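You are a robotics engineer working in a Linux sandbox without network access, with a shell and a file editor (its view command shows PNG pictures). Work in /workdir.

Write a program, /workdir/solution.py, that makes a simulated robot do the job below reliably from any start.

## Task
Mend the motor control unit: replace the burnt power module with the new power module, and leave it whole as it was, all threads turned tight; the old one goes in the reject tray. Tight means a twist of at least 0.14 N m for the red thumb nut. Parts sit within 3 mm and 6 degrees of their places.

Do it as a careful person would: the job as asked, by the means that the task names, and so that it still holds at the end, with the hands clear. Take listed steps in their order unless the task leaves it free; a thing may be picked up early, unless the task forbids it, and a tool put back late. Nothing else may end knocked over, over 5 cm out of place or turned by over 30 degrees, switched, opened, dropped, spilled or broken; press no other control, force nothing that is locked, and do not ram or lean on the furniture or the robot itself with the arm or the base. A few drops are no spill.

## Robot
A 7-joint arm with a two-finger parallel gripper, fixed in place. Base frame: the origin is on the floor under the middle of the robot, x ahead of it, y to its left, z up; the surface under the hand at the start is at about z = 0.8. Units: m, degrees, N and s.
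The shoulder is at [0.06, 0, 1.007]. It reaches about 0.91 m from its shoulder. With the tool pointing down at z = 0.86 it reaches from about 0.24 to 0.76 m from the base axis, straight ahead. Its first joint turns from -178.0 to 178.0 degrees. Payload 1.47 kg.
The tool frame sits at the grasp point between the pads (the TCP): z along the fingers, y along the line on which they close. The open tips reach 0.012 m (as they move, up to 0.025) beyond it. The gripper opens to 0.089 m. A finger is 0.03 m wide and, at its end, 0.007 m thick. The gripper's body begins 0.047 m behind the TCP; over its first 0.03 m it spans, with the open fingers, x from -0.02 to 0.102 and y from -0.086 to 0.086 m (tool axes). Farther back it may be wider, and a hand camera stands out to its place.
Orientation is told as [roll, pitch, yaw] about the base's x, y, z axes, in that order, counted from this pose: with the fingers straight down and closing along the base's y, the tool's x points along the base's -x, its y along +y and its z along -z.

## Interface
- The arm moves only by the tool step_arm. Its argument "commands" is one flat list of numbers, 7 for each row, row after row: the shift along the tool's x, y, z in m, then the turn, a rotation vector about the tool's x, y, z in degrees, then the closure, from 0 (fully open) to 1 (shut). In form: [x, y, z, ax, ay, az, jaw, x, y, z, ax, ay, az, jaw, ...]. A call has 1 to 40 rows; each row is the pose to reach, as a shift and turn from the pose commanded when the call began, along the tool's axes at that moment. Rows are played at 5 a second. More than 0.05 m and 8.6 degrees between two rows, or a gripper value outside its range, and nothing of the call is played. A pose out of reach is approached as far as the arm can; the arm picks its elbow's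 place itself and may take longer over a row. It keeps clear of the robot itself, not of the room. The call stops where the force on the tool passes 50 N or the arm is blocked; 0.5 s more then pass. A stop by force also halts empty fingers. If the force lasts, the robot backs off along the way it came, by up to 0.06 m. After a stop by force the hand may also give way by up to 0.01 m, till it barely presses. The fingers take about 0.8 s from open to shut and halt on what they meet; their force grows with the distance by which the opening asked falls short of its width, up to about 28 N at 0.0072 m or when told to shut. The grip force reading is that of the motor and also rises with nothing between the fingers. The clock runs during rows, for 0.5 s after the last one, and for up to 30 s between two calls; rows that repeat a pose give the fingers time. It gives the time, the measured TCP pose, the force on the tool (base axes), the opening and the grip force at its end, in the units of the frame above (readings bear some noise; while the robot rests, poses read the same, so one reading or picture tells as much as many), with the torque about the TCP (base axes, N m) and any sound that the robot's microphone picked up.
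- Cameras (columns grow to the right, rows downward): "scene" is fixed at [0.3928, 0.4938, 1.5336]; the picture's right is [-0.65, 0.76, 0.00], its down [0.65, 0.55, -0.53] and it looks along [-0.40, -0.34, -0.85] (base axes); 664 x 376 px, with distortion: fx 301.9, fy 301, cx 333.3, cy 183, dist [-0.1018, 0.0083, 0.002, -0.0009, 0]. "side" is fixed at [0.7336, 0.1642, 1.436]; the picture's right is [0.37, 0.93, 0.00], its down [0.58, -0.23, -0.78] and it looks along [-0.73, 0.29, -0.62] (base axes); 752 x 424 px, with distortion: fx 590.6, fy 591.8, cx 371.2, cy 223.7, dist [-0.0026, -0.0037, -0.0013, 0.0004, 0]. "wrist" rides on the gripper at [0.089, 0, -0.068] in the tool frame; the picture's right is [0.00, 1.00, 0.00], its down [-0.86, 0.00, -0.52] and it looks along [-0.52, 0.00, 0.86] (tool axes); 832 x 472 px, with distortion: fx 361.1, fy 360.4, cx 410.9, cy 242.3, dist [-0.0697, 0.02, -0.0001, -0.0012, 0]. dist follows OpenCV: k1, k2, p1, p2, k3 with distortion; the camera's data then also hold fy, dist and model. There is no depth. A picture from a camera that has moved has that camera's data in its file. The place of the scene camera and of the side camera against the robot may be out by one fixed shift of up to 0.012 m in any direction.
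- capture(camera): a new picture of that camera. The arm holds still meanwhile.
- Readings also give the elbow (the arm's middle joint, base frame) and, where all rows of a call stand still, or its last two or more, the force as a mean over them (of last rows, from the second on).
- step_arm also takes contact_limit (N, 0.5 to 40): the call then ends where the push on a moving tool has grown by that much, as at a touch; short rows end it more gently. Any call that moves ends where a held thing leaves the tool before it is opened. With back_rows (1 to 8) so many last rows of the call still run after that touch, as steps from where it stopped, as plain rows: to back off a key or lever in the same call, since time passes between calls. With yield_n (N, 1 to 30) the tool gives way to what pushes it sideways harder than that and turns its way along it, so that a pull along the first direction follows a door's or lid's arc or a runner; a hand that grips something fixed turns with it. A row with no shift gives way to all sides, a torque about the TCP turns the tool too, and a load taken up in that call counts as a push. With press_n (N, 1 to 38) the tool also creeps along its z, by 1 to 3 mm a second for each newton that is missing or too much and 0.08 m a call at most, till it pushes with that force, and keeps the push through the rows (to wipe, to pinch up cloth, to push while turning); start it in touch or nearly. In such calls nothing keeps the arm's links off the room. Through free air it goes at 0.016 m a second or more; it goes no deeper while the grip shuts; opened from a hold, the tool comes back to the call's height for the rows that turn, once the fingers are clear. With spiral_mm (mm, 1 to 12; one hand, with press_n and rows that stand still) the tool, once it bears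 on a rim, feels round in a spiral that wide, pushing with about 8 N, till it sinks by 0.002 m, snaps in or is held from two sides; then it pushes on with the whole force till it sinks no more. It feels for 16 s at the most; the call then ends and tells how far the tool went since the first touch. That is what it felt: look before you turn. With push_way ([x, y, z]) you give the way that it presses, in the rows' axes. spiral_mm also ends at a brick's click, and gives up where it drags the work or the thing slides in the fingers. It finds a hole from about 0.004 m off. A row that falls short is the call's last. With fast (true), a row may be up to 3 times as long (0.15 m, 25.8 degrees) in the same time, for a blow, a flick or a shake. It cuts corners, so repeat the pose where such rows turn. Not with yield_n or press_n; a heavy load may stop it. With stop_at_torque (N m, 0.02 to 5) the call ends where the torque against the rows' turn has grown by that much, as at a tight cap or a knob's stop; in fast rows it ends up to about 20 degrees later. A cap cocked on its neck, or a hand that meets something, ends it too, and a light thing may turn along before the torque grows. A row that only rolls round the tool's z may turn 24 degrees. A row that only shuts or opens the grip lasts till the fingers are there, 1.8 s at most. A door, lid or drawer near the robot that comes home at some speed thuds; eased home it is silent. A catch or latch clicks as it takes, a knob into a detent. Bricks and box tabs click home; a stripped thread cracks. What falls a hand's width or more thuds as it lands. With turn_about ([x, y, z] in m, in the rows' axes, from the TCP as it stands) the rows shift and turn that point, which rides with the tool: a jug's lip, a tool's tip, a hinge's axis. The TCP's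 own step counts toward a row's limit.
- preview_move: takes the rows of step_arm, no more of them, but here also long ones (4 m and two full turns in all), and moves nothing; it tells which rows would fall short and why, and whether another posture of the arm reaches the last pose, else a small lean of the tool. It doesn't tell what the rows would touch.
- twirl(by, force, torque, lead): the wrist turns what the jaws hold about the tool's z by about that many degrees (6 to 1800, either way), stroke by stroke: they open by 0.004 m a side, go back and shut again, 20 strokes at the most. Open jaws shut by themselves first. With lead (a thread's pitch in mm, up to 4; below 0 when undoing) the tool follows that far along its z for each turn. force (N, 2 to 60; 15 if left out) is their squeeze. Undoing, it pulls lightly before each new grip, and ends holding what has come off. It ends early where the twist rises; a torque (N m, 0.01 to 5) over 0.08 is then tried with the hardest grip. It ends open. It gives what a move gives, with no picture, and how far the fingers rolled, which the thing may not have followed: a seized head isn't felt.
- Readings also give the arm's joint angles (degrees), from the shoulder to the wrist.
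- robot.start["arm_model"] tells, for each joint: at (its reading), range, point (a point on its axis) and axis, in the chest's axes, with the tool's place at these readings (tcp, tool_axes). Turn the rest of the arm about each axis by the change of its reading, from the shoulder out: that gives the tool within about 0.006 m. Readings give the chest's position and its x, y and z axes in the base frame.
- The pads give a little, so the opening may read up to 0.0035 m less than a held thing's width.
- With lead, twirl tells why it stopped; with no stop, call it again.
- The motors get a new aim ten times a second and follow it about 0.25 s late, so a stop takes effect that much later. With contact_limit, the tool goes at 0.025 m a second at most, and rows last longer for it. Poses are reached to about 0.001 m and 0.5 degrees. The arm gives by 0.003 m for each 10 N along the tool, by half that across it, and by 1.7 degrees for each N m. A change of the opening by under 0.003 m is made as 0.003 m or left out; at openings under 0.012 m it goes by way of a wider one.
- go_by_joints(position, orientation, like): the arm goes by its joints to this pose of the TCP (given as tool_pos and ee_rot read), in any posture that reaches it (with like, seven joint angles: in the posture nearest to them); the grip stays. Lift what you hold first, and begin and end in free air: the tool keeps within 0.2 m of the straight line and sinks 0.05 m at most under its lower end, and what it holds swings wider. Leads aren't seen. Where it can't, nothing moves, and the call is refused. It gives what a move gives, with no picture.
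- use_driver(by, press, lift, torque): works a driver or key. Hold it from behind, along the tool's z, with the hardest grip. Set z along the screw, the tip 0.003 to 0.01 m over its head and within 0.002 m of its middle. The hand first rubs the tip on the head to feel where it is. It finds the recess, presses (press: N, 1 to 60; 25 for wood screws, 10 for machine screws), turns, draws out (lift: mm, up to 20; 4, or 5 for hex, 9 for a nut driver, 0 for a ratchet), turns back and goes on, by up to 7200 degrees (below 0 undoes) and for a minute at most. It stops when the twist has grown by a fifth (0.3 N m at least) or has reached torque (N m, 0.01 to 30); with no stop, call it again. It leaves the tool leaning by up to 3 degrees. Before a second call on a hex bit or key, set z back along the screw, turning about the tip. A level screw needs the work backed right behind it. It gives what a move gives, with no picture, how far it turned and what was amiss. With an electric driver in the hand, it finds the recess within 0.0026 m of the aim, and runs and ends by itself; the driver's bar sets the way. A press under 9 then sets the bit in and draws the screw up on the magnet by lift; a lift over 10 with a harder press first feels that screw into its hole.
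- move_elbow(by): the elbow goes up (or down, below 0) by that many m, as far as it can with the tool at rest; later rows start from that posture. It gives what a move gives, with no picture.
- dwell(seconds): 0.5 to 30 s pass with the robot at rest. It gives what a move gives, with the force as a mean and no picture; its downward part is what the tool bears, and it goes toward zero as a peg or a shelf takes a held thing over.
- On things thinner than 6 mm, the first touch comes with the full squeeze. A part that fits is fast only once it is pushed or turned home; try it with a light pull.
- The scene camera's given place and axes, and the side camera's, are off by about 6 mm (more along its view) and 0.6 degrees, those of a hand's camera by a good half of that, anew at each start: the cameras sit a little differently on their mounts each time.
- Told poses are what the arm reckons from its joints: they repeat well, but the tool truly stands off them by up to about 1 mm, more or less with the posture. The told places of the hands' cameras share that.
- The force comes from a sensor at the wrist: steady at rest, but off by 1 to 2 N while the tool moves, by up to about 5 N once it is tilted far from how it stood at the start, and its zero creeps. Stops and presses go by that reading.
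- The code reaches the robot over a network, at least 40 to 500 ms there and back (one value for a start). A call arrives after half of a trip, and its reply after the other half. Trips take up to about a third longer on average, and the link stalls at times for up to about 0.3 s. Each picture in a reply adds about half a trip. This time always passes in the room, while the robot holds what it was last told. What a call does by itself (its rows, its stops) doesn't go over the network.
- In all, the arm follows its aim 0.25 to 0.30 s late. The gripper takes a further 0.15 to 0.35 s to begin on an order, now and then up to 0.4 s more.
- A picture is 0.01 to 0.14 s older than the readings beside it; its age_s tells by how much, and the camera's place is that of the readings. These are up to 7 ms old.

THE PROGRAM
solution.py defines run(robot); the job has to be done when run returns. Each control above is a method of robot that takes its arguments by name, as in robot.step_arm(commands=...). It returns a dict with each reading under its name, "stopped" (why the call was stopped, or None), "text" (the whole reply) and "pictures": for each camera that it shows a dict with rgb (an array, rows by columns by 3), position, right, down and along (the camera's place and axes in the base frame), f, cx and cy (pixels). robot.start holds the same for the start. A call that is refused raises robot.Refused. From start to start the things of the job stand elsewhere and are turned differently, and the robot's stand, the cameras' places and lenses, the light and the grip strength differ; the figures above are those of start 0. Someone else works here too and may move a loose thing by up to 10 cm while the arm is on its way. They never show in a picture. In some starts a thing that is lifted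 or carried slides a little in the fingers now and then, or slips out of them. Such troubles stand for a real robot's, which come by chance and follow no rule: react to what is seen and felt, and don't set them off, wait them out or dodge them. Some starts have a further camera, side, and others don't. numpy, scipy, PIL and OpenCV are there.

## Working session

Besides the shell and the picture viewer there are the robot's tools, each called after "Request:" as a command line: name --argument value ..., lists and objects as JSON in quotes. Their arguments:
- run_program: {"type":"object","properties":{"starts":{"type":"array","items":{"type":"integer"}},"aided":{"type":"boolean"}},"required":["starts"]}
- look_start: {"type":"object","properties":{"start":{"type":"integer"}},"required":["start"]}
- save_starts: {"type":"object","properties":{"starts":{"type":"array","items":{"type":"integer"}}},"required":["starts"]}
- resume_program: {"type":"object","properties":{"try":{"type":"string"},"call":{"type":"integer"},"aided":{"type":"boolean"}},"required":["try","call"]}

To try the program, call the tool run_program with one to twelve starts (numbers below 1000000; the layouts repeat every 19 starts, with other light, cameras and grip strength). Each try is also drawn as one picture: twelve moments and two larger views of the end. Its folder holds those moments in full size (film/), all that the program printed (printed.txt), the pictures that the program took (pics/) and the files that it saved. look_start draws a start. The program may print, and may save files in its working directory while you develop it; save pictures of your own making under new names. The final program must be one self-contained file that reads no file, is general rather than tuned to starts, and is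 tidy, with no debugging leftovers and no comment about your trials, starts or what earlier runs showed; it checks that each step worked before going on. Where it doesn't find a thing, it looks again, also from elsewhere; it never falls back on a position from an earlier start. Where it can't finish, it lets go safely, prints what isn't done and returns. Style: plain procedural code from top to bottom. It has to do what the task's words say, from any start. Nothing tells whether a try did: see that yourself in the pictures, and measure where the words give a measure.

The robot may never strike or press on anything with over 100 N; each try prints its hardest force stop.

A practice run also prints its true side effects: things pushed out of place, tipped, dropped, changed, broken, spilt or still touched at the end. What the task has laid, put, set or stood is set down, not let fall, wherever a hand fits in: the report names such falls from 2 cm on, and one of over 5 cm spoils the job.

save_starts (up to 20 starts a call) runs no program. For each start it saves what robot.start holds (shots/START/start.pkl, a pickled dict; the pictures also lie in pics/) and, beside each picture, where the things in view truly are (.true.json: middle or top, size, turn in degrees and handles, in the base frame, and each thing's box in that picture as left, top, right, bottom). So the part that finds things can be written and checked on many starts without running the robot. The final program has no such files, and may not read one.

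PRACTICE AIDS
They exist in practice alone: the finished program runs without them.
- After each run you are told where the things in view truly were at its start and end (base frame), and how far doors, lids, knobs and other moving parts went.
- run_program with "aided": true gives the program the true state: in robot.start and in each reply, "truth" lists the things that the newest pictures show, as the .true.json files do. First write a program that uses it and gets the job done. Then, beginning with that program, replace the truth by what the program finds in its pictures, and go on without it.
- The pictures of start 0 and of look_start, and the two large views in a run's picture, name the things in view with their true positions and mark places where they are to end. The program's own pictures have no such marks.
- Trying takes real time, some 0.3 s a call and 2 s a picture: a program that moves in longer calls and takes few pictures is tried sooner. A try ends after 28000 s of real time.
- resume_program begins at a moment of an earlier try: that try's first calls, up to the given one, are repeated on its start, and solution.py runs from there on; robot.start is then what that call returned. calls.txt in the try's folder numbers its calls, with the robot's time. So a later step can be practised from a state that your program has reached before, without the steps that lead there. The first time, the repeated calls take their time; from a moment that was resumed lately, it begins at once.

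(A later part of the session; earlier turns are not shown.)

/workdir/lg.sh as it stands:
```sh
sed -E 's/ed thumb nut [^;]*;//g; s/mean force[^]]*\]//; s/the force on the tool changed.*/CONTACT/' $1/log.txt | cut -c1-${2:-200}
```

Request:
resume_program --try "runs/009_start2" --call 148 --aided true

```text
start 2: the program ran to its end; ended at 354 s after 76 calls; force stops 0; side effects: cb module is still touched; picture: runs/010_start2/film.png
truly, at the start (base frame, m): motor control unit middle [0.285, 0.362, 0.83], turned 11.0 degrees; control unit cover middle [0.285, 0.362, 0.847], turned 11.0 degrees; power module middle [0.446, 0.449, 0.812], turned 136.0 degrees; red thumb nut middle [0.231, 0.352, 0.858], turned 11.0 degrees; red thumb nut middle [0.339, 0.373, 0.858], turned 11.0 degrees; reject tray top [0.325, 0.516, 0.802], turned 17.0 degrees; tested parts tray middle [0.16, 0.555, 0.808], turned 0.0 degrees; parts scale tare button middle [0.027, 0.563, 0.819], slid to -0.0 (shut 0.0, open 0.002); reject tray middle [0.325, 0.516, 0.808], turned 17.0 degrees; flux pen middle [0.221, 0.625, 0.806], turned -90.0 degrees; parts scale middle [-0.015, 0.625, 0.809], turned 0.0 degrees
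truly, at the end (base frame, m): motor control unit middle [0.282, 0.364, 0.832], turned 12.0 degrees; control unit cover middle [0.025, 0.383, 0.821], turned 0.0 degrees; power module middle [0.274, 0.363, 0.831], turned 12.0 degrees; red thumb nut middle [0.156, 0.432, 0.806], turned -107.0 degrees; red thumb nut middle [0.114, 0.433, 0.806], turned -108.0 degrees; burnt power module middle [0.326, 0.512, 0.814], turned 11.0 degrees; reject tray top [0.325, 0.516, 0.802], turned 17.0 degrees; reject tray middle [0.325, 0.516, 0.808], turned 17.0 degrees; tested parts tray middle [0.16, 0.555, 0.808], turned 0.0 degrees; flux pen middle [0.221, 0.625, 0.806], turned -90.0 degrees; parts scale tare button middle [0.027, 0.563, 0.819], slid to -0.0 (shut 0.0, open 0.002); iron cord middle [0.472, 0.65, 0.808]; soldering tile middle [0.22, 0.71, 0.803], turned 0.0 degrees; load switch board middle [0.22, 0.714, 0.808], turned 0.0 degrees; soldering iron middle [0.39, 0.723, 0.838], turned 0.0 degrees; iron stand middle [0.39, 0.733, 0.824], turned 0.0 degrees
truly, parts that move: parts scale tare button slides from 0 (shut) to 2 (open) mm: -0 at the start, -0 to -0 on the way, -0 at the end
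```

```bash
cd /workdir; bash lg.sh runs/010_start2 400 | grep -v "\] to\|tiny" | sed -E 's/l unit cover [^;]*;//; s/;   power module.*//'
```

```text
[0] start 256.6 p [276.0, 363.7, 899.9] r [0.2, 0.2, 100.3] F [-0.4, -0.2, -0.1] Tz 0.02 w 0.022 28.2 j37 1.6 138.8 taken
AX 0 [[0.0, 0.2], [0.9, 0.7], [0.8, 0.7], [0.8, 0.7], [0.8, 0.7], [0.8, 0.7], [0.8, 0.7], [1.4, 1.3], [1.4, 1.4], [2.0, 0.8], [1.9, 0.8], [1.9, 0.8], [1.9, 0.8], [1.9, 0.8], [1.9, 0.8], [1.9, 0.8], [1.3, 1.6], [1.4, 1.6], [0.7, 1.0], [0.8, 0.9], [0.8, 0.9], [0.8, 0.9], [0.8, 0.9], [0.8, 0.9]]
AX 1 [[0.8, 0.9], [0.0, 1.6], [0.1, 1.6], [0.1, 1.6], [0.1, 1.6], [0.1, 1.6], [0.1, 1.6], [-0.8, 2.5], [-0.7, 2.4], [-0.7, 2.4], [-0.7, 2.4], [-0.7, 2.4], [-0.8, 2.4], [-0.7, 2.4], [-0.7, 2.4], [-0.7, 2.4], [-0.7, 2.4], [0.2, 1.2], [0.1, 1.4], [0.1, 1.4], [0.1, 1.4], [0.1, 1.4], [0.1, 1.4], [0.2, 0.1]]
[50] probe 1.5 0.5 298.8 p [277.2, 365.5, 859.0] r [-0.2, -0.1, 100.4] F [-0.7, -0.2, -0.1] Tz 0.01 w 0.022 27.5 j37 2.2 139.1 stopped in row 6: CONTACT
[51] {'press_n': 8, 'yield_n': 1} 302.4 p [276.8, 365.1, 858.7] r [-0.4, -0.9, 100.6] F [0.4, 1.6, 5.6] Tz 0.01 w 0.022 28.0 j37 2.2 138.2 
TEXT 0]]
RES 1.5 0.5 1.5 0.7 0.8587
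   truth x control unit [0.284, 0.362, 0.83] 11.0 0;  power module [0.277, 0.361, 0.835] 11.0 0
[53] relax 303.6 p [276.8, 365.1, 858.8] r [0.0, -0.2, 100.7] F [-0.8, 0.6, 6.2] Tz 0.02 w 0.022 28.2 j37 2.3 138.4
[54] up 305.0 p [275.3, 362.8, 862.4] r [0.3, 0.2, 100.6] F [-0.4, 0.1, -0.5] Tz 0.01 w 0.022 28.2 j37 2.3 138.5
   truth y control unit [0.284, 0.362, 0.83] 11.0 0;  power module [0.276, 0.359, 0.838] 11.0 1
[57] probe 2 1.5 307.5 p [275.6, 364.2, 857.0] r [0.3, 0.2, 100.6] F [-0.1, -0.3, 0.0] Tz 0.02 w 0.022 27.9 j37 2.5 138.6 stopped in row 5: CONTACT
[58] {'press_n': 25, 'spiral_mm': 4} 316.4 p [276.2, 363.5, 852.5] r [0.4, -1.2, 100.8] F [-0.2, -0.8, 1.2] Tz 0.01 w 0.022 27.6 j37 2.9 136.9  the tool went since the first touch: [0.0001, -0.0011, -0.0011] heard: snap stopped in row 15: it sank and bears again, or is held from two sides; the commanded pose is now the measured 
TEXT 0]]
heard: snap
stopped in row 15: it sank and bears again, or is held from two sides; the commanded pose is now the measured one
RES 2 1.5 0.7 -0.7 0.8525
   truth x control unit [0.284, 0.361, 0.83] 11.0 0;  power module [0.277, 0.36, 0.828] 11.0 0
[60] relax 317.6 p [276.1, 363.7, 852.5] r [0.2, -0.9, 100.8] F [0.4, 0.1, -2.5] Tz 0.02 w 0.022 27.7 j37 3.0 137.5
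[61] up 319.6 p [276.7, 362.9, 861.3] r [0.5, -0.2, 100.8] F [-0.3, 0.0, -15.9] Tz 0.01 w 0.022 27.7 j37 3.1 137.6
   truth y control unit [0.285, 0.361, 0.839] 11.0 1;  power module [0.277, 0.359, 0.837] 11.0 1
[64] probe -2 -2 322.5 p [273.1, 360.4, 852.4] r [0.3, -0.5, 100.4] F [-0.7, -0.4, -14.4] Tz 0.04 w 0.022 27.6 j37 3.4 138.2 stopped in row 7: CONTACT
[65] {'press_n': 10, 'spiral_mm': 4} 339.8 p [273.5, 361.4, 852.2] r [-0.3, -0.1, 98.9] F [2.5, -5.7, -5.6] Tz -0.02 w 0.022 27.9 j37 4.8 140.9  the tool went since the first touch: [-0.0005, 0.0003, 0.0001]
TEXT 1, -0.0001, 1.0]]
RES -2 -2 -2.4 -2.3 0.8522
   truth x control unit [0.282, 0.358, 0.83] 9.0 0;  power module [0.274, 0.357, 0.828] 9.0 0
[67] relax 340.9 p [273.5, 361.9, 852.2] r [-0.1, 0.0, 99.6] F [1.6, -3.0, -8.8] Tz -0.27 w 0.022 28.5 j37 4.9 140.1
[68] up 343.8 p [271.3, 364.4, 865.2] r [0.4, 0.2, 100.4] F [-0.4, 0.1, -16.2] Tz 0.02 w 0.022 27.9 j37 5.2 139.2
   truth y control unit [0.28, 0.362, 0.842] 10.0 1;  power module [0.272, 0.36, 0.841] 10.0 1
[71] probe 0 0 347.1 p [272.9, 367.1, 852.4] r [-0.2, 0.1, 101.7] F [-0.2, -0.1, -14.8] Tz 0.02 w 0.022 27.7 j37 5.4 138.7 stopped in row 9: CONTACT
[72] {'press_n': 25} 350.7 p [273.1, 367.2, 852.3] r [0.0, 0.1, 101.7] F [-6.6, -9.0, 8.0] Tz -0.01 w 0.022 28.0 j37 5.5 138.4 
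TEXT 2, -0.0004, 1.0]]
RES 0 0 -1.7 3.5 0.8523
   truth x control unit [0.282, 0.364, 0.83] 12.0 0;  power module [0.274, 0.363, 0.828] 12.0 0
[74] relax 351.9 p [273.1, 367.2, 852.3] r [0.1, 0.2, 101.7] F [-7.1, -11.1, 8.2] Tz -0.03 w 0.022 27.7 j37 5.5 138.4
[75] up 353.9 p [273.7, 366.8, 855.4] r [0.3, 0.2, 101.7] F [0.0, -0.1, -16.0] Tz 0.01 w 0.022 27.7 j37 5.5 138.0
   truth y control unit [0.282, 0.364, 0.833] 12.0 0;  power module [0.274, 0.363, 0.831] 12.0 0
```

```bash
cd /workdir && ls && ls dev runs && cat dev/lib1.py
```

```text
dev
lg.sh
mont.py
pics
runs
shots
show.py
solution.py
start0
summ.py
t.py
t2.py
v
dev:
cal0.py
e1.py
e2.py
e3.py
e4.py
e5.py
e6.py
e7.py
e8.py
e9.py
lib0.py
lib1.py
vis0.py

runs:
002_start0
003_start0
004_start0
005_start1
005_start2
005_start3
006_start0
006_start13
006_start2
007_start2
008_start2
009_start2
010_start2
import numpy as np, cv2, pickle, json
from scipy.spatial.transform import Rotation as Rot
R0=np.diag([-1.,1.,-1.])
S={}
LOG=open('log.txt','w',buffering=1)
def log(*a): print(*a,file=LOG)
STD=('clock','tool_pos','ee_rot','contact_force','wrist_torque','gripper_width','grasp_force','joint angles','elbow','chest position','chest axes',"joints allow a turn about the tool's z of")
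def note(r,tag=''):
    S['r']=r
    ex=[l[:110] for l in r['text'].split('\n') if l.split(':')[0] not in STD and l]
    j=r['joint angles']
    log(f"[{S.setdefault('n',0)}]",tag,r['clock'],'p',np.round(np.array(r['tool_pos'])*1000,1).tolist(),'r',r['ee_rot'],'F',r['contact_force'],'Tz',r['wrist_torque'][2],'w',r['gripper_width'],r['grasp_force'],'j37',j[2],j[6],*ex)
    S['n']+=1
    return r
def pose():
    r=S['r']
    return np.array(r['tool_pos']), Rot.from_euler('xyz',r['ee_rot'],degrees=True).as_matrix()@R0
def yawR(yaw,tilt=0):
    return Rot.from_euler('z',yaw,degrees=True).as_matrix()@R0@Rot.from_euler('y',tilt,degrees=True).as_matrix()
def azim(p): return np.degrees(np.arctan2(p[1],p[0]-0.06))
def wrap(a): return (a+180)%360-180
def wrist(p,yaw): return wrap(azim(p)-180-yaw)
def yaw_at(p,w): return azim(p)-180-w
def easy(p,yaw,period=180):
    return min((yaw+k for k in range(0,360,period)),key=lambda y:abs(wrist(p,y)))
def jaw_for(w): return float(np.clip(1-w/0.089,0,1))
def sync():
    S['p'],S['R']=pose()
    y=S['r']['ee_rot'][2]; j7=S['r']['joint angles'][6]
    w=wrist(S['p'],y); w+=360*round((j7-w)/360)
    S['yaw']=yaw_at(S['p'],w); S['tilt']=Rot.from_matrix(yawR(y).T@S['R']).as_rotvec(degrees=True)[1]
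def play(way,tag='',**kw):
    rows=[]
    for p,yaw,tilt,jaw in way:
        rows+=[*(S['R'].T@(np.array(p)-S['p'])),*Rot.from_matrix(S['R'].T@yawR(yaw,tilt)).as_rotvec(degrees=True),jaw]
    r=note(S['robot'].step_arm(commands=[float(x) for x in rows],**kw),tag)
    p,S['yaw'],S['tilt'],S['jaw']=way[-1]
    S['p']=np.array(p,float); S['R']=yawR(S['yaw'],S['tilt'])
    if r['stopped'] or 'press_n' in kw or 'yield_n' in kw: sync()
    return r
def move(p,yaw=None,jaw=None,tilt=0,step=0.04,hold=0,tag='move',**kw):
    p=np.array(p,float); p0,y0,t0=S['p'],S['yaw'],S['tilt']
    if jaw is None: jaw=S['jaw']
    yaw=y0 if yaw is None else yaw_at(p,wrist(p,yaw))
    n=int(max(1,np.ceil(np.linalg.norm(p-p0)/step),np.ceil(np.hypot(yaw-y0,tilt-t0)/7.8)))
    way=[(p0+(p-p0)*f,y0+(yaw-y0)*f,t0+(tilt-t0)*f,jaw) for f in np.arange(1,n+1)/n]
    way+=[way[-1]]*hold
    for k in range(0,len(way),40):
        r=play(way[k:k+40],tag,**kw)
        if r['stopped']: break
    return r
def movez(z,**kw): return move([S['p'][0],S['p'][1],z],**kw)
def roll_way(by,jaw,dz=0):
    n=int(np.ceil(abs(by)/23.5))
    return [(S['p']+[0,0,dz*f],S['yaw']+by*f,0,jaw) for f in np.arange(1,n+1)/n]
def here(jaw): return [(S['p'],S['yaw'],S['tilt'],jaw)]
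def grip(jaw): return play(here(jaw),'grip')
def turn_to(w,tag='turn'):
    by=yaw_at(S['p'],w)-S['yaw']
    if abs(by)>0.5: return play(roll_way(by,S['jaw']),tag)
def snap(name,cam='wrist'):
    r=S['robot'].capture(camera=cam); S['n']+=1
    if r.get('truth'):
        S['truth']=r['truth']
        log('   truth',name,'; '.join(f"{t['name'][-12:]} {t['centre']} {t.get('yaw')} {t.get('tilt')}" for t in S['truth'] if 'centre' in t and any(w in t['name'] for w in ['unit','module','nut'])))
    pic=r['pictures'][cam]
    pickle.dump(dict(pic=pic,r={k:v for k,v in S['r'].items() if k not in('pictures',)},truth=r.get('truth')),open(name+'.pkl','wb'))
    return pic
def things(name):
    return [t for t in S['truth'] if t['name']==name and 'centre' in t]
def begin(robot):
    S['robot']=robot; S['truth']=robot.start.get('truth')
    note(robot.start,'start'); sync()
    S['jaw']=1.0 if robot.start['grasp_force']>5 else jaw_for(robot.start['gripper_width'])
def dirv(a): return np.array([np.cos(np.radians(a)),np.sin(np.radians(a)),0])
```

```bash
cd /workdir && cat dev/e5.py && cat dev/e6.py && cat dev/e9.py && cat dev/vis0.py && cat dev/cal0.py && cat show.py lg.sh
```

```text
OPEN=jaw_for(0.030)
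def undo(n0,name):
    move([n0[0],n0[1],0.91],jaw=OPEN); turn_to(120)
    movez(0.880,step=0.01,contact_limit=5)
    for i in range(14):
        play(here(1.0)+roll_way(240,1.0,0.00067),f'undo{i}')
        if i>=8:
            z=S['p'][2]; 
            r=movez(z+0.003,step=0.001,contact_limit=3,hold=2,tag='pull')
            snap(f'{name}_pull{i}')
            if not r['stopped'] and r['contact_force'][2]>-2.5: break
            movez(z)
        play(here(OPEN)+roll_way(-240,OPEN),'back')
    movez(0.91,step=0.01)
    turn_to(0)
    snap(name+'_held')
def park(xy,z):
    move([xy[0],xy[1],S['p'][2]])
    movez(z+0.008)
    movez(z-0.006,step=0.002,contact_limit=3)
    grip(jaw_for(S['r']['gripper_width']+0.016))
    movez(0.91)
def run(robot):
    begin(robot)
    u=things('motor control unit')[0]; nuts=[t['centre'] for t in things('red thumb nut')]
    c=np.array(u['centre']); c[2]=0
    y0=easy(c,u['yaw'],90)
    for k,(dy,z) in enumerate([(0,0.99),(0,0.90),(90,0.90),(-90,0.90)]):
        move(c+[0,0,z],y0+dy); snap(f'cal{k}')
    spots=[c+[-0.13,0.07,0],c+[-0.17,0.07,0]]
    for k in range(2):
        undo(nuts[k],f'n{k}'); park(spots[k],0.828)
    snap('parked')
    move(c+[0,0,0.92],easy(c,u['yaw']),jaw=jaw_for(0.03)); snap('cov0')
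    u=things('control unit cover')[0]; c=np.array(u['centre']); c[2]=0
    move(c+[0,0,0.879],step=0.01); snap('cov1')
    grip(1.0); snap('cov2')
    movez(0.885,step=0.002,hold=2)
    movez(0.93,step=0.005,hold=2); snap('cov3')
    move(c+[-0.26,0.02,0.93],easy(c,0)); snap('cov4'); snap('cov4s','scene')
    park(c+[-0.26,0.02,0],0.853); snap('cov5')
    for k,(dy,z) in enumerate([(0,0.96),(0,0.89),(90,0.89),(-90,0.89)]):
        move(c+[0,0,max(z,S['p'][2])],y0+dy,jaw=0); movez(z); snap(f'in{k}')
    move(c+[0,0,0.89]+0.06*dirv(y0),y0); snap('in4')
def run(robot):
    begin(robot)
    snap('s0')
    u=things('motor control unit')[0]; c=np.array(u['centre']); c[2]=0
    b=np.array(things('burnt power module')[0]['centre']); b[2]=0
    tr=np.array(things('reject tray')[0]['centre']); tr[2]=0
    yaw=easy(b,u['yaw']+90)
    g=b+0.004*dirv(u['yaw']+90)
    move(g+[0,0,0.89],yaw,jaw=jaw_for(0.034)); snap('b0')
    movez(0.853,step=0.005,contact_limit=4); snap('b1')
    grip(1.0); snap('b2')
    for i in range(14):
        r=movez(S['p'][2]+0.0015,hold=1,tag='pull')
        if i>5 and r['contact_force'][2]>-1.5: break
    snap('b3')
    movez(0.90,step=0.01); snap('b4'); snap('b4side','side')
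    move(tr+[0,0,0.90]); snap('b5')
    movez(0.85); movez(0.825,step=0.002,contact_limit=3); grip(jaw_for(0.036)); movez(0.90); snap('b6')
    y0=easy(c,u['yaw'],90)
    for k,(dy,z) in enumerate([(0,0.88),(90,0.88)]):
        move(c+[0,0,z]+0.04*dirv(y0+dy),y0+dy,jaw=0); snap(f'sock{k}')
def run(robot):
    begin(robot)
    c=np.array([0.285,0.3618,0]); uy=10.5
    p0=S['p'].copy()
    for ax in range(2):
        out=[]
        for k in list(range(1,13))+list(range(11,-1,-1)):
            q=p0.copy(); q[ax]+=0.0002*k
            r=move(q,tag='tiny'); out.append(np.round((np.array(r['tool_pos'])-p0)*1e3,1)[:2].tolist())
        log('AX',ax,out)
    s=c-0.009*dirv(uy)+0.004*dirv(uy+90)
    for dx,dy,kw in [(1.5,0.5,dict(press_n=8,yield_n=1)),(2,1.5,dict(press_n=25,spiral_mm=4)),(-2,-2,dict(press_n=10,spiral_mm=4)),(0,0,dict(press_n=25))]:
        q=s+0.001*dx*dirv(uy)+0.001*dy*dirv(uy+90)
        move(q+[0,0,0.867],uy+90,tag='to')
        r=movez(0.85,step=0.002,contact_limit=2,tag=f'probe {dx} {dy}')
        r=play(here(1.0)*15,str(kw),**kw)
        log('TEXT',r['text'].split('chest axes')[-1][50:])
        d=np.array(r['tool_pos'])-s
        log('RES',dx,dy,round(d@dirv(uy)*1e3,1),round(d@dirv(uy+90)*1e3,1),r['tool_pos'][2]); snap('x')
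        movez(S['p'][2]+0.001,hold=1,tag='relax')
        movez(0.867,step=0.002,tag='up'); snap('y')
import numpy as np, cv2, pickle, json
def project(pic,P):
    P=np.asarray(P,float)-pic['position']
    z=P@pic['along']; x=P@pic['right']/z; y=P@pic['down']/z
    k1,k2,p1,p2,k3=pic['dist']; r2=x*x+y*y
    g=1+r2*(k1+r2*(k2+r2*k3))
    xd=x*g+2*p1*x*y+p2*(r2+2*x*x); yd=y*g+p1*(r2+2*y*y)+2*p2*x*y
    return np.stack([pic['f']*xd+pic['cx'],pic['fy']*yd+pic['cy']],-1)
def rect(pic,c,yaw,z,hw,hh,res=0.0002):
    a=np.radians(yaw); ex=np.array([np.cos(a),np.sin(a),0]); ey=np.array([-np.sin(a),np.cos(a),0])
    xs=np.arange(-hw,hw+1e-9,res); ys=np.arange(hh,-hh-1e-9,-res)
    P=np.array([c[0],c[1],z])+xs[None,:,None]*ex+ys[:,None,None]*ey
    uv=project(pic,P).astype(np.float32)
    return cv2.remap(pic['rgb'][:,:,::-1].copy(),uv[...,0],uv[...,1],cv2.INTER_CUBIC)
def grid(im,hw,hh,res,stepm=0.01):
    im=im.copy()
    for k in range(-20,21):
        x=int(round((k*stepm+hw)/res)); y=int(round((hh-k*stepm)/res))
        if 0<=x<im.shape[1]:
            im[::4,x]=(0,255,255); cv2.putText(im,str(int(round(k*stepm*1000))),(x+2,12),0,0.4,(0,0,255),1)
        if 0<=y<im.shape[0]:
            im[y,::4]=(0,255,255); cv2.putText(im,str(int(round(k*stepm*1000))),(2,y-2),0,0.4,(0,0,255),1)
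    return im
def load(f): return pickle.load(open(f,'rb'))
import sys; sys.path.insert(0,'/workdir/dev')
from vis0 import *
from scipy.spatial.transform import Rotation as Rot
from scipy.optimize import least_squares
R0=np.diag([-1.,1.,-1.])
SL=np.array([[0.007*i,y] for y in(-0.03,0.03) for i in range(-5,6)])
def Rz(a): return Rot.from_euler('z',a,degrees=True).as_matrix()
def fix(pic,c):
    A=np.stack([pic['right'],pic['down'],pic['along']],1)
    A=Rot.from_matrix(A).as_matrix()
    B=A@Rot.from_rotvec(c[3:6]).as_matrix()
    return dict(pic,position=pic['position']+A@c[:3],right=B[:,0],down=B[:,1],along=B[:,2])
def slots(pic,c,yaw,z=0.852):
    res=0.00025; hw,hh=0.06,0.06
    im=rect(pic,c,yaw,z,hw,hh,res).astype(np.float32)
    g=np.log(im[...,0]+im[...,1]+10)
    bh=cv2.morphologyEx(cv2.GaussianBlur(g,(0,0),1),cv2.MORPH_BLACKHAT,np.ones((1,21)))
    T=np.zeros((340,340),np.float32)
    for x,y in SL: cv2.line(T,(int(170+x/res),int(170-(y-.0075)/res)),(int(170+x/res),int(170-(y+.0075)/res)),1,9)
    m=cv2.matchTemplate(bh,T,cv2.TM_CCOEFF_NORMED); _,sc,_,(u,v)=cv2.minMaxLoc(m)
    out=[]
    for x,y in SL:
        cu,cv=int(u+170+x/res),int(v+170-y/res)
        w=bh[cv-48:cv+49,cu-13:cu+14]
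        top=np.median(w[30:67].max(1)); w=np.clip(w/top-0.3,0,0.4)
        yy,xx=np.mgrid[-48:49,-13:14]
        s=w.sum(); mx=(w*xx).sum()/s; my=(w*yy).sum()/s
        L=np.sqrt(12*(w*(yy-my)**2).sum()/s)*res
        if abs(L-0.0175)<0.0012:
            P=np.array([c[0],c[1],z])+Rz(yaw)@np.array([(cu+mx)*res-hw,hh-(cv+my)*res,0])
            out.append((x,y,*project(pic,P)))
    return np.array(out),sc
def calib(run,names=('cal0','cal1','cal2','cal3'),verbose=True):
    ds=[load(f'/workdir/runs/{run}/{n}.pkl') for n in names]
    u=[t for t in ds[0]['truth'] if t['name']=='motor control unit'][0]
    obs=[slots(d['pic'],u['centre'],u['yaw']) for d in ds]
    def res(v):
        o=[]
        for d,(ob,_) in zip(ds,obs):
            P=np.c_[ob[:,:2],np.zeros(len(ob))]@Rz(v[8]).T+[v[6],v[7],0.852]
            o.append((project(fix(d['pic'],v),P)-ob[:,2:]).ravel())
        return np.concatenate(o+[v[:3]/0.004*0.3,v[3:6]/0.007*0.3])
    s=least_squares(res,[0]*6+u['centre'][:2]+[u['yaw']],x_scale=[.001]*3+[.003]*3+[.001,.001,.3])
    if verbose: print(run,[(len(o),round(sc,2)) for o,sc in obs],'t',np.round(s.x[:3]*1e3,2),'r',np.round(np.degrees(s.x[3:6]),2),'pose',np.round(s.x[6:],4),u['centre'],u['yaw'],'rms',np.sqrt(np.mean(s.fun**2)).round(2))
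    return s.x
if __name__=='__main__':
    for r in ['006_start0','006_start2','006_start13']: calib(r)
    calib('002_start0','abc')
import sys; sys.path.insert(0,'dev')
from vis0 import *
r=sys.argv[1]; ns=sys.argv[2:]
L=lambda n: cv2.resize(load(f'runs/{r}/{n}.pkl')['pic']['rgb'][:,:,::-1],(832,472))
cv2.imwrite('v/a.jpg',np.vstack([np.hstack([L(a),L(b)]) for a,b in zip(ns[::2],ns[1::2])]),[cv2.IMWRITE_JPEG_QUALITY,92])
sed -E 's/ed thumb nut [^;]*;//g; s/mean force[^]]*\]//; s/the force on the tool changed.*/CONTACT/' $1/log.txt | cut -c1-${2:-200}
```

View /workdir/start0/pics/000_scene.png

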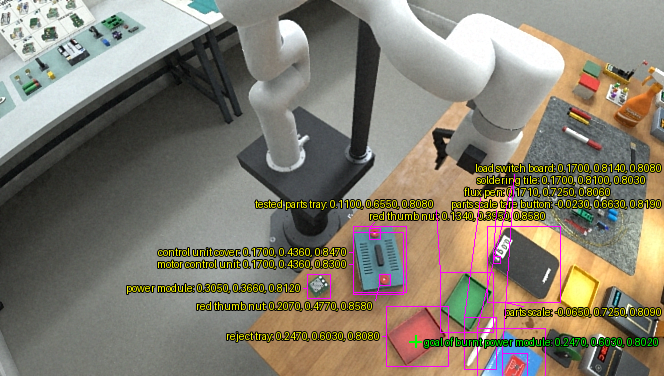

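```bash
cd /workdir && python show.py 006_start2 cal0 cal1 cov3 in1 && ./lg.sh runs/010_start2 170 | tail -5; cat shots/2/pics/*wrist*.true.json | head -60
```

```text
{"time_s": 0.0, "things": [{"name": "motor control unit", "centre": [0.285, 0.362, 0.83], "size": [0.14, 0.096, 0.06], "yaw": 11.0, "tilt": 0, "foot_top_z": [0.8, 0.859], "box": [385, 199, 481, 248]}, {"name": "control unit cover", "centre": [0.285, 0.362, 0.847], "size": [0.14, 0.096, 0.042], "yaw": 11.0, "tilt": 0, "foot_top_z": [0.826, 0.868], "box": [382, 208, 495, 342]}, {"name": "power module", "centre": [0.446, 0.449, 0.812], "size": [0.038, 0.042, 0.025], "yaw": 136.0, "tilt": 0, "foot_top_z": [0.8, 0.825], "box": [477, 347, 519, 379]}, {"name": "red thumb nut", "centre": [0.231, 0.352, 0.858], "size": [0.022, 0.022, 0.012], "yaw": 11.0, "tilt": 0, "foot_top_z": [0.852, 0.864], "box": [424, 234, 449, 260]}, {"name": "red thumb nut", "centre": [0.339, 0.373, 0.858], "size": [0.022, 0.022, 0.012], "yaw": 11.0, "tilt": 0, "foot_top_z": [0.852, 0.864], "box": [440, 322, 461, 343]}, {"name": "reject tray", "top": [0.325, 0.516, 0.802], "size": [0.106, 0.072], "yaw": 17.0}, {"name": "tested parts tray", "centre": [0.16, 0.555, 0.808], "size": [0.11, 0.076, 0.016], "yaw": 0.0, "tilt": 0, "foot_top_z": [0.8, 0.816], "box": [589, 93, 712, 213]}, {"name": "parts scale tare button", "centre": [0.027, 0.563, 0.819], "handles": [[0.027, 0.563, 0.821]], "moves": "slides", "axis": [0.0, 0.0, -1.0], "now": -0.0, "shut_open": [0.0, 0.002], "box": [706, -2, 728, 8]}, {"name": "reject tray", "centre": [0.325, 0.516, 0.808], "size": [0.11, 0.076, 0.016], "yaw": 17.0, "tilt": 0, "foot_top_z": [0.8, 0.816], "box": [528, 243, 604, 336]}, {"name": "flux pen", "centre": [0.221, 0.625, 0.806], "size": [0.011, 0.131, 0.011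], "yaw": -90.0, "tilt": 0, "foot_top_z": [0.8, 0.811], "box": [664, 150, 720, 264]}, {"name": "parts scale", "centre": [-0.015, 0.625, 0.809], "size": [0.13, 0.16, 0.018], "yaw": 0.0, "tilt": 0, "foot_top_z": [0.8, 0.818], "box": [687, -2, 838, 31]}]}bash: ./lg.sh: Permission denied
```

View /workdir/v/a.jpg

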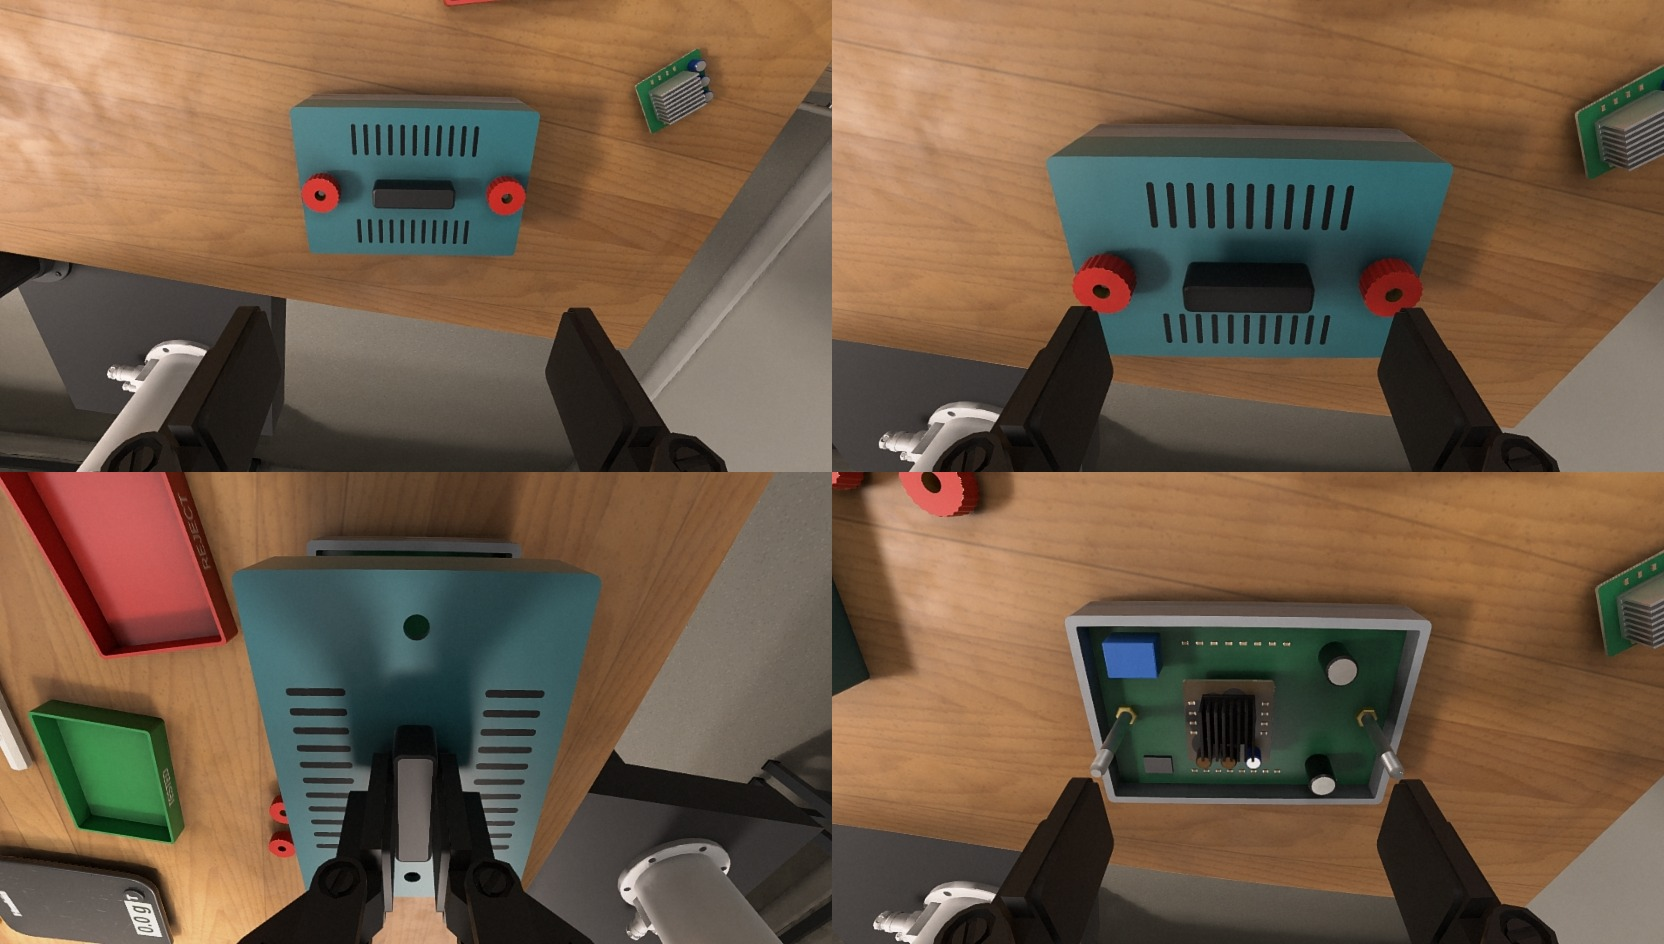

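```bash
cd /workdir && bash lg.sh runs/010_start2 190 | grep -v tiny | cut -c1-210 | head -50; tail -45 runs/010_start2/calls.txt | cut -c1-110; cat dev/e7.py dev/e8.py
```

```text
[0] start 256.6 p [276.0, 363.7, 899.9] r [0.2, 0.2, 100.3] F [-0.4, -0.2, -0.1] Tz 0.02 w 0.022 28.2 j37 1.6 138.8 taken
AX 0 [[0.0, 0.2], [0.9, 0.7], [0.8, 0.7], [0.8, 0.7], [0.8, 0.7], [0.8, 0.7], [0.8, 0.7], [1.4, 1.3], [1.4, 1.4], [2.0, 0.8], [1.9, 0.8], [1.9, 0.8], [1.9, 0.8], [1.9, 0.8], [1.9, 0.8], [1.9
AX 1 [[0.8, 0.9], [0.0, 1.6], [0.1, 1.6], [0.1, 1.6], [0.1, 1.6], [0.1, 1.6], [0.1, 1.6], [-0.8, 2.5], [-0.7, 2.4], [-0.7, 2.4], [-0.7, 2.4], [-0.7, 2.4], [-0.8, 2.4], [-0.7, 2.4], [-0.7, 2.
[49] to 297.0 p [277.2, 365.6, 866.7] r [-0.2, -0.1, 100.3] F [-0.6, 0.3, -0.5] Tz 0.01 w 0.022 27.6 j37 2.1 139.0
[50] probe 1.5 0.5 298.8 p [277.2, 365.5, 859.0] r [-0.2, -0.1, 100.4] F [-0.7, -0.2, -0.1] Tz 0.01 w 0.022 27.5 j37 2.2 139.1 stopped in row 6: CONTACT
[51] {'press_n': 8, 'yield_n': 1} 302.4 p [276.8, 365.1, 858.7] r [-0.4, -0.9, 100.6] F [0.4, 1.6, 5.6] Tz 0.01 w 0.022 28.0 j37 2.2 138.2 
TEXT 0]]
RES 1.5 0.5 1.5 0.7 0.8587
   truth x control unit [0.284, 0.362, 0.83] 11.0 0; l unit cover [0.025, 0.383, 0.821] 0.0 0; power module [0.277, 0.361, 0.835] 11.0 0;   power module [0.326, 0.512, 0.814] 11.0 0
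[53] relax 303.6 p [276.8, 365.1, 858.8] r [0.0, -0.2, 100.7] F [-0.8, 0.6, 6.2] Tz 0.02 w 0.022 28.2 j37 2.3 138.4
[54] up 305.0 p [275.3, 362.8, 862.4] r [0.3, 0.2, 100.6] F [-0.4, 0.1, -0.5] Tz 0.01 w 0.022 28.2 j37 2.3 138.5
   truth y control unit [0.284, 0.362, 0.83] 11.0 0; l unit cover [0.025, 0.383, 0.821] 0.0 0; power module [0.276, 0.359, 0.838] 11.0 1;   power module [0.326, 0.512, 0.814] 11.0 0
[56] to 306.0 p [275.6, 364.4, 862.4] r [0.3, 0.2, 100.6] F [-0.6, 0.0, -0.7] Tz 0.01 w 0.022 27.5 j37 2.4 138.6
[57] probe 2 1.5 307.5 p [275.6, 364.2, 857.0] r [0.3, 0.2, 100.6] F [-0.1, -0.3, 0.0] Tz 0.02 w 0.022 27.9 j37 2.5 138.6 stopped in row 5: CONTACT
[58] {'press_n': 25, 'spiral_mm': 4} 316.4 p [276.2, 363.5, 852.5] r [0.4, -1.2, 100.8] F [-0.2, -0.8, 1.2] Tz 0.01 w 0.022 27.6 j37 2.9 136.9  the tool went since the first touch: [0.0001, 
TEXT 0]]
heard: snap
stopped in row 15: it sank and bears again, or is held from two sides; the commanded pose is now the measured one
RES 2 1.5 0.7 -0.7 0.8525
   truth x control unit [0.284, 0.361, 0.83] 11.0 0; l unit cover [0.025, 0.383, 0.821] 0.0 0; power module [0.277, 0.36, 0.828] 11.0 0;   power module [0.326, 0.512, 0.814] 11.0 0
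[60] relax 317.6 p [276.1, 363.7, 852.5] r [0.2, -0.9, 100.8] F [0.4, 0.1, -2.5] Tz 0.02 w 0.022 27.7 j37 3.0 137.5
[61] up 319.6 p [276.7, 362.9, 861.3] r [0.5, -0.2, 100.8] F [-0.3, 0.0, -15.9] Tz 0.01 w 0.022 27.7 j37 3.1 137.6
   truth y control unit [0.285, 0.361, 0.839] 11.0 1; l unit cover [0.025, 0.383, 0.821] 0.0 0; power module [0.277, 0.359, 0.837] 11.0 1;   power module [0.326, 0.512, 0.814] 11.0 0
[63] to 320.6 p [273.5, 361.6, 861.5] r [0.5, -0.2, 100.8] F [-0.3, 0.0, -15.7] Tz 0.01 w 0.022 28.0 j37 3.2 137.8
[64] probe -2 -2 322.5 p [273.1, 360.4, 852.4] r [0.3, -0.5, 100.4] F [-0.7, -0.4, -14.4] Tz 0.04 w 0.022 27.6 j37 3.4 138.2 stopped in row 7: CONTACT
[65] {'press_n': 10, 'spiral_mm': 4} 339.8 p [273.5, 361.4, 852.2] r [-0.3, -0.1, 98.9] F [2.5, -5.7, -5.6] Tz -0.02 w 0.022 27.9 j37 4.8 140.9  the tool went since the first touch: [-0.0005
TEXT 1, -0.0001, 1.0]]
RES -2 -2 -2.4 -2.3 0.8522
   truth x control unit [0.282, 0.358, 0.83] 9.0 0; l unit cover [0.025, 0.383, 0.821] 0.0 0; power module [0.274, 0.357, 0.828] 9.0 0;   power module [0.326, 0.512, 0.814] 11.0 0
[67] relax 340.9 p [273.5, 361.9, 852.2] r [-0.1, 0.0, 99.6] F [1.6, -3.0, -8.8] Tz -0.27 w 0.022 28.5 j37 4.9 140.1
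[68] up 343.8 p [271.3, 364.4, 865.2] r [0.4, 0.2, 100.4] F [-0.4, 0.1, -16.2] Tz 0.02 w 0.022 27.9 j37 5.2 139.2
   truth y control unit [0.28, 0.362, 0.842] 10.0 1; l unit cover [0.025, 0.383, 0.821] 0.0 0; power module [0.272, 0.36, 0.841] 10.0 1;   power module [0.326, 0.512, 0.814] 11.0 0
[70] to 344.7 p [272.7, 366.8, 865.4] r [0.0, 0.3, 101.7] F [-0.2, 0.2, -16.1] Tz 0.02 w 0.022 28.0 j37 5.3 138.5
[71] probe 0 0 347.1 p [272.9, 367.1, 852.4] r [-0.2, 0.1, 101.7] F [-0.2, -0.1, -14.8] Tz 0.02 w 0.022 27.7 j37 5.4 138.7 stopped in row 9: CONTACT
[72] {'press_n': 25} 350.7 p [273.1, 367.2, 852.3] r [0.0, 0.1, 101.7] F [-6.6, -9.0, 8.0] Tz -0.01 w 0.022 28.0 j37 5.5 138.4 
TEXT 2, -0.0004, 1.0]]
RES 0 0 -1.7 3.5 0.8523
   truth x control unit [0.282, 0.364, 0.83] 12.0 0; l unit cover [0.025, 0.383, 0.821] 0.0 0; power module [0.274, 0.363, 0.828] 12.0 0;   power module [0.326, 0.512, 0.814] 11.0 0
[74] relax 351.9 p [273.1, 367.2, 852.3] r [0.1, 0.2, 101.7] F [-7.1, -11.1, 8.2] Tz -0.03 w 0.022 27.7 j37 5.5 138.4
[75] up 353.9 p [273.7, 366.8, 855.4] r [0.3, 0.2, 101.7] F [0.0, -0.1, -16.0] Tz 0.01 w 0.022 27.7 j37 5.5 138.0
   truth y control unit [0.282, 0.364, 0.833] 12.0 0; l unit cover [0.025, 0.383, 0.821] 0.0 0; power module [0.274, 0.363, 0.831] 12.0 0;   power module [0.326, 0.512, 0.814] 11.0 0
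180 282.9 s step_arm
181 283.8 s step_arm
182 284.6 s step_arm
183 285.4 s step_arm
184 286.2 s step_arm
185 287.1 s step_arm
186 287.9 s step_arm
187 288.7 s step_arm
188 289.5 s step_arm
189 290.4 s step_arm
190 291.2 s step_arm
191 292.0 s step_arm
192 292.8 s step_arm
193 293.7 s step_arm
194 294.5 s step_arm
195 295.3 s step_arm
196 296.1 s step_arm
197 297.0 s step_arm
198 298.8 s step_arm
199 302.4 s step_arm
200 302.5 s capture
201 303.6 s step_arm
202 305.0 s step_arm
203 305.1 s capture
204 306.0 s step_arm
205 307.5 s step_arm
206 316.4 s step_arm
207 316.5 s capture
208 317.6 s step_arm
209 319.6 s step_arm
210 319.7 s capture
211 320.6 s step_arm
212 322.5 s step_arm
213 339.8 s step_arm
214 339.9 s capture
215 340.9 s step_arm
216 343.8 s step_arm
217 343.9 s capture
218 344.7 s step_arm
219 347.1 s step_arm
220 350.7 s step_arm
221 350.8 s capture
222 351.9 s step_arm
223 353.9 s step_arm
224 354.0 s capture
OPEN=jaw_for(0.030)
def run(robot):
    begin(robot)
    c=np.array([0.285,0.3618,0]); uy=10.5
    m=np.array([0.4462,0.4495,0]); my=136
    g=m+0.004*dirv(my+90)
    k=-90
    movez(0.91)
    move(g+[0,0,0.91],my+k+180*0 if abs(wrist(g,my+k))<150 else my-k,jaw=jaw_for(0.04)); k=wrap(S['yaw']-my); log('k',k); snap('m0')
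    movez(0.87); snap('m1')
    movez(0.837,step=0.005,contact_limit=4); grip(1.0); snap('m2')
    movez(0.90,step=0.02); snap('m3')
    s=c-0.008*dirv(uy)+0.004*dirv(uy+90)
    move(s+[0,0,0.90],uy+k); snap('m4')
    movez(0.868); snap('m5')
    for i in range(16):
        r=movez(S['p'][2]-0.0015,hold=1,tag='push')
        if r['contact_force'][2]>25: break
    snap('m6')
    movez(S['r']['tool_pos'][2])
    grip(jaw_for(0.036)); movez(0.90); snap('m7')
    cv=np.array(things('control unit cover')[0]['centre']) if things('control unit cover') else np.array([0.025,0.383,0]); cv[2]=0
    move(cv+[0,0,0.90],easy(cv,0),jaw=jaw_for(0.03)); snap('c0')
    movez(0.853,step=0.01); grip(1.0); movez(0.93,step=0.02); snap('c1')
    move(c+[0,0,0.93],S['yaw']+uy); snap('c2')
    movez(0.915); snap('c3')
    r=movez(0.876,step=0.003,contact_limit=4); snap('c4')
def run(robot):
    begin(robot)
    c=np.array([0.285,0.3618,0]); uy=10.5
    movez(0.91); snap('m')
    last=None
    for i in range(5):
        t=things('power module')[0]; m=np.array(t['centre']); m[2]=0; my=t['yaw']
        if last is not None and np.allclose(last,m): break
        last=m
        g=m+0.004*dirv(my+90)+[0.0005,0.0005,0]
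        move(g+[0,0,S['p'][2]],my+90,jaw=jaw_for(0.036)); movez(0.875,hold=1); snap('m1')
    movez(0.837,step=0.005,contact_limit=4); grip(1.0); snap('m2')
    movez(0.90,step=0.02); snap('m3')
    s=c-0.008*dirv(uy)+0.004*dirv(uy+90)
    move(s+[0,0,0.90],uy+90); snap('m4')
    for dx,dy in [(3,0),(2,0),(1,0),(-1,0),(-2,0),(-3,0),(0,3),(0,2),(0,1),(0,-1),(0,-2),(0,-3),(0,0)]:
        q=s+0.001*dx*dirv(uy)+0.001*dy*dirv(uy+90)
        move(q+[0,0,0.867],tag='to')
        r=movez(0.85,step=0.002,contact_limit=3,tag=f'probe {dx} {dy}')
        d=np.array(r['tool_pos'])-s
        log('RES',dx,dy,round(d@dirv(uy)*1e3,1),round(d@dirv(uy+90)*1e3,1),r['tool_pos'][2])
        if dx or dy: movez(0.867,tag='to')
    snap('m5')
    for i in range(12):
        r=movez(S['p'][2]-0.001,hold=1,tag='push')
        if r['contact_force'][2]>25: break
    snap('m6')
    movez(S['r']['tool_pos'][2])
    grip(jaw_for(0.036)); movez(0.90); snap('m7')
```

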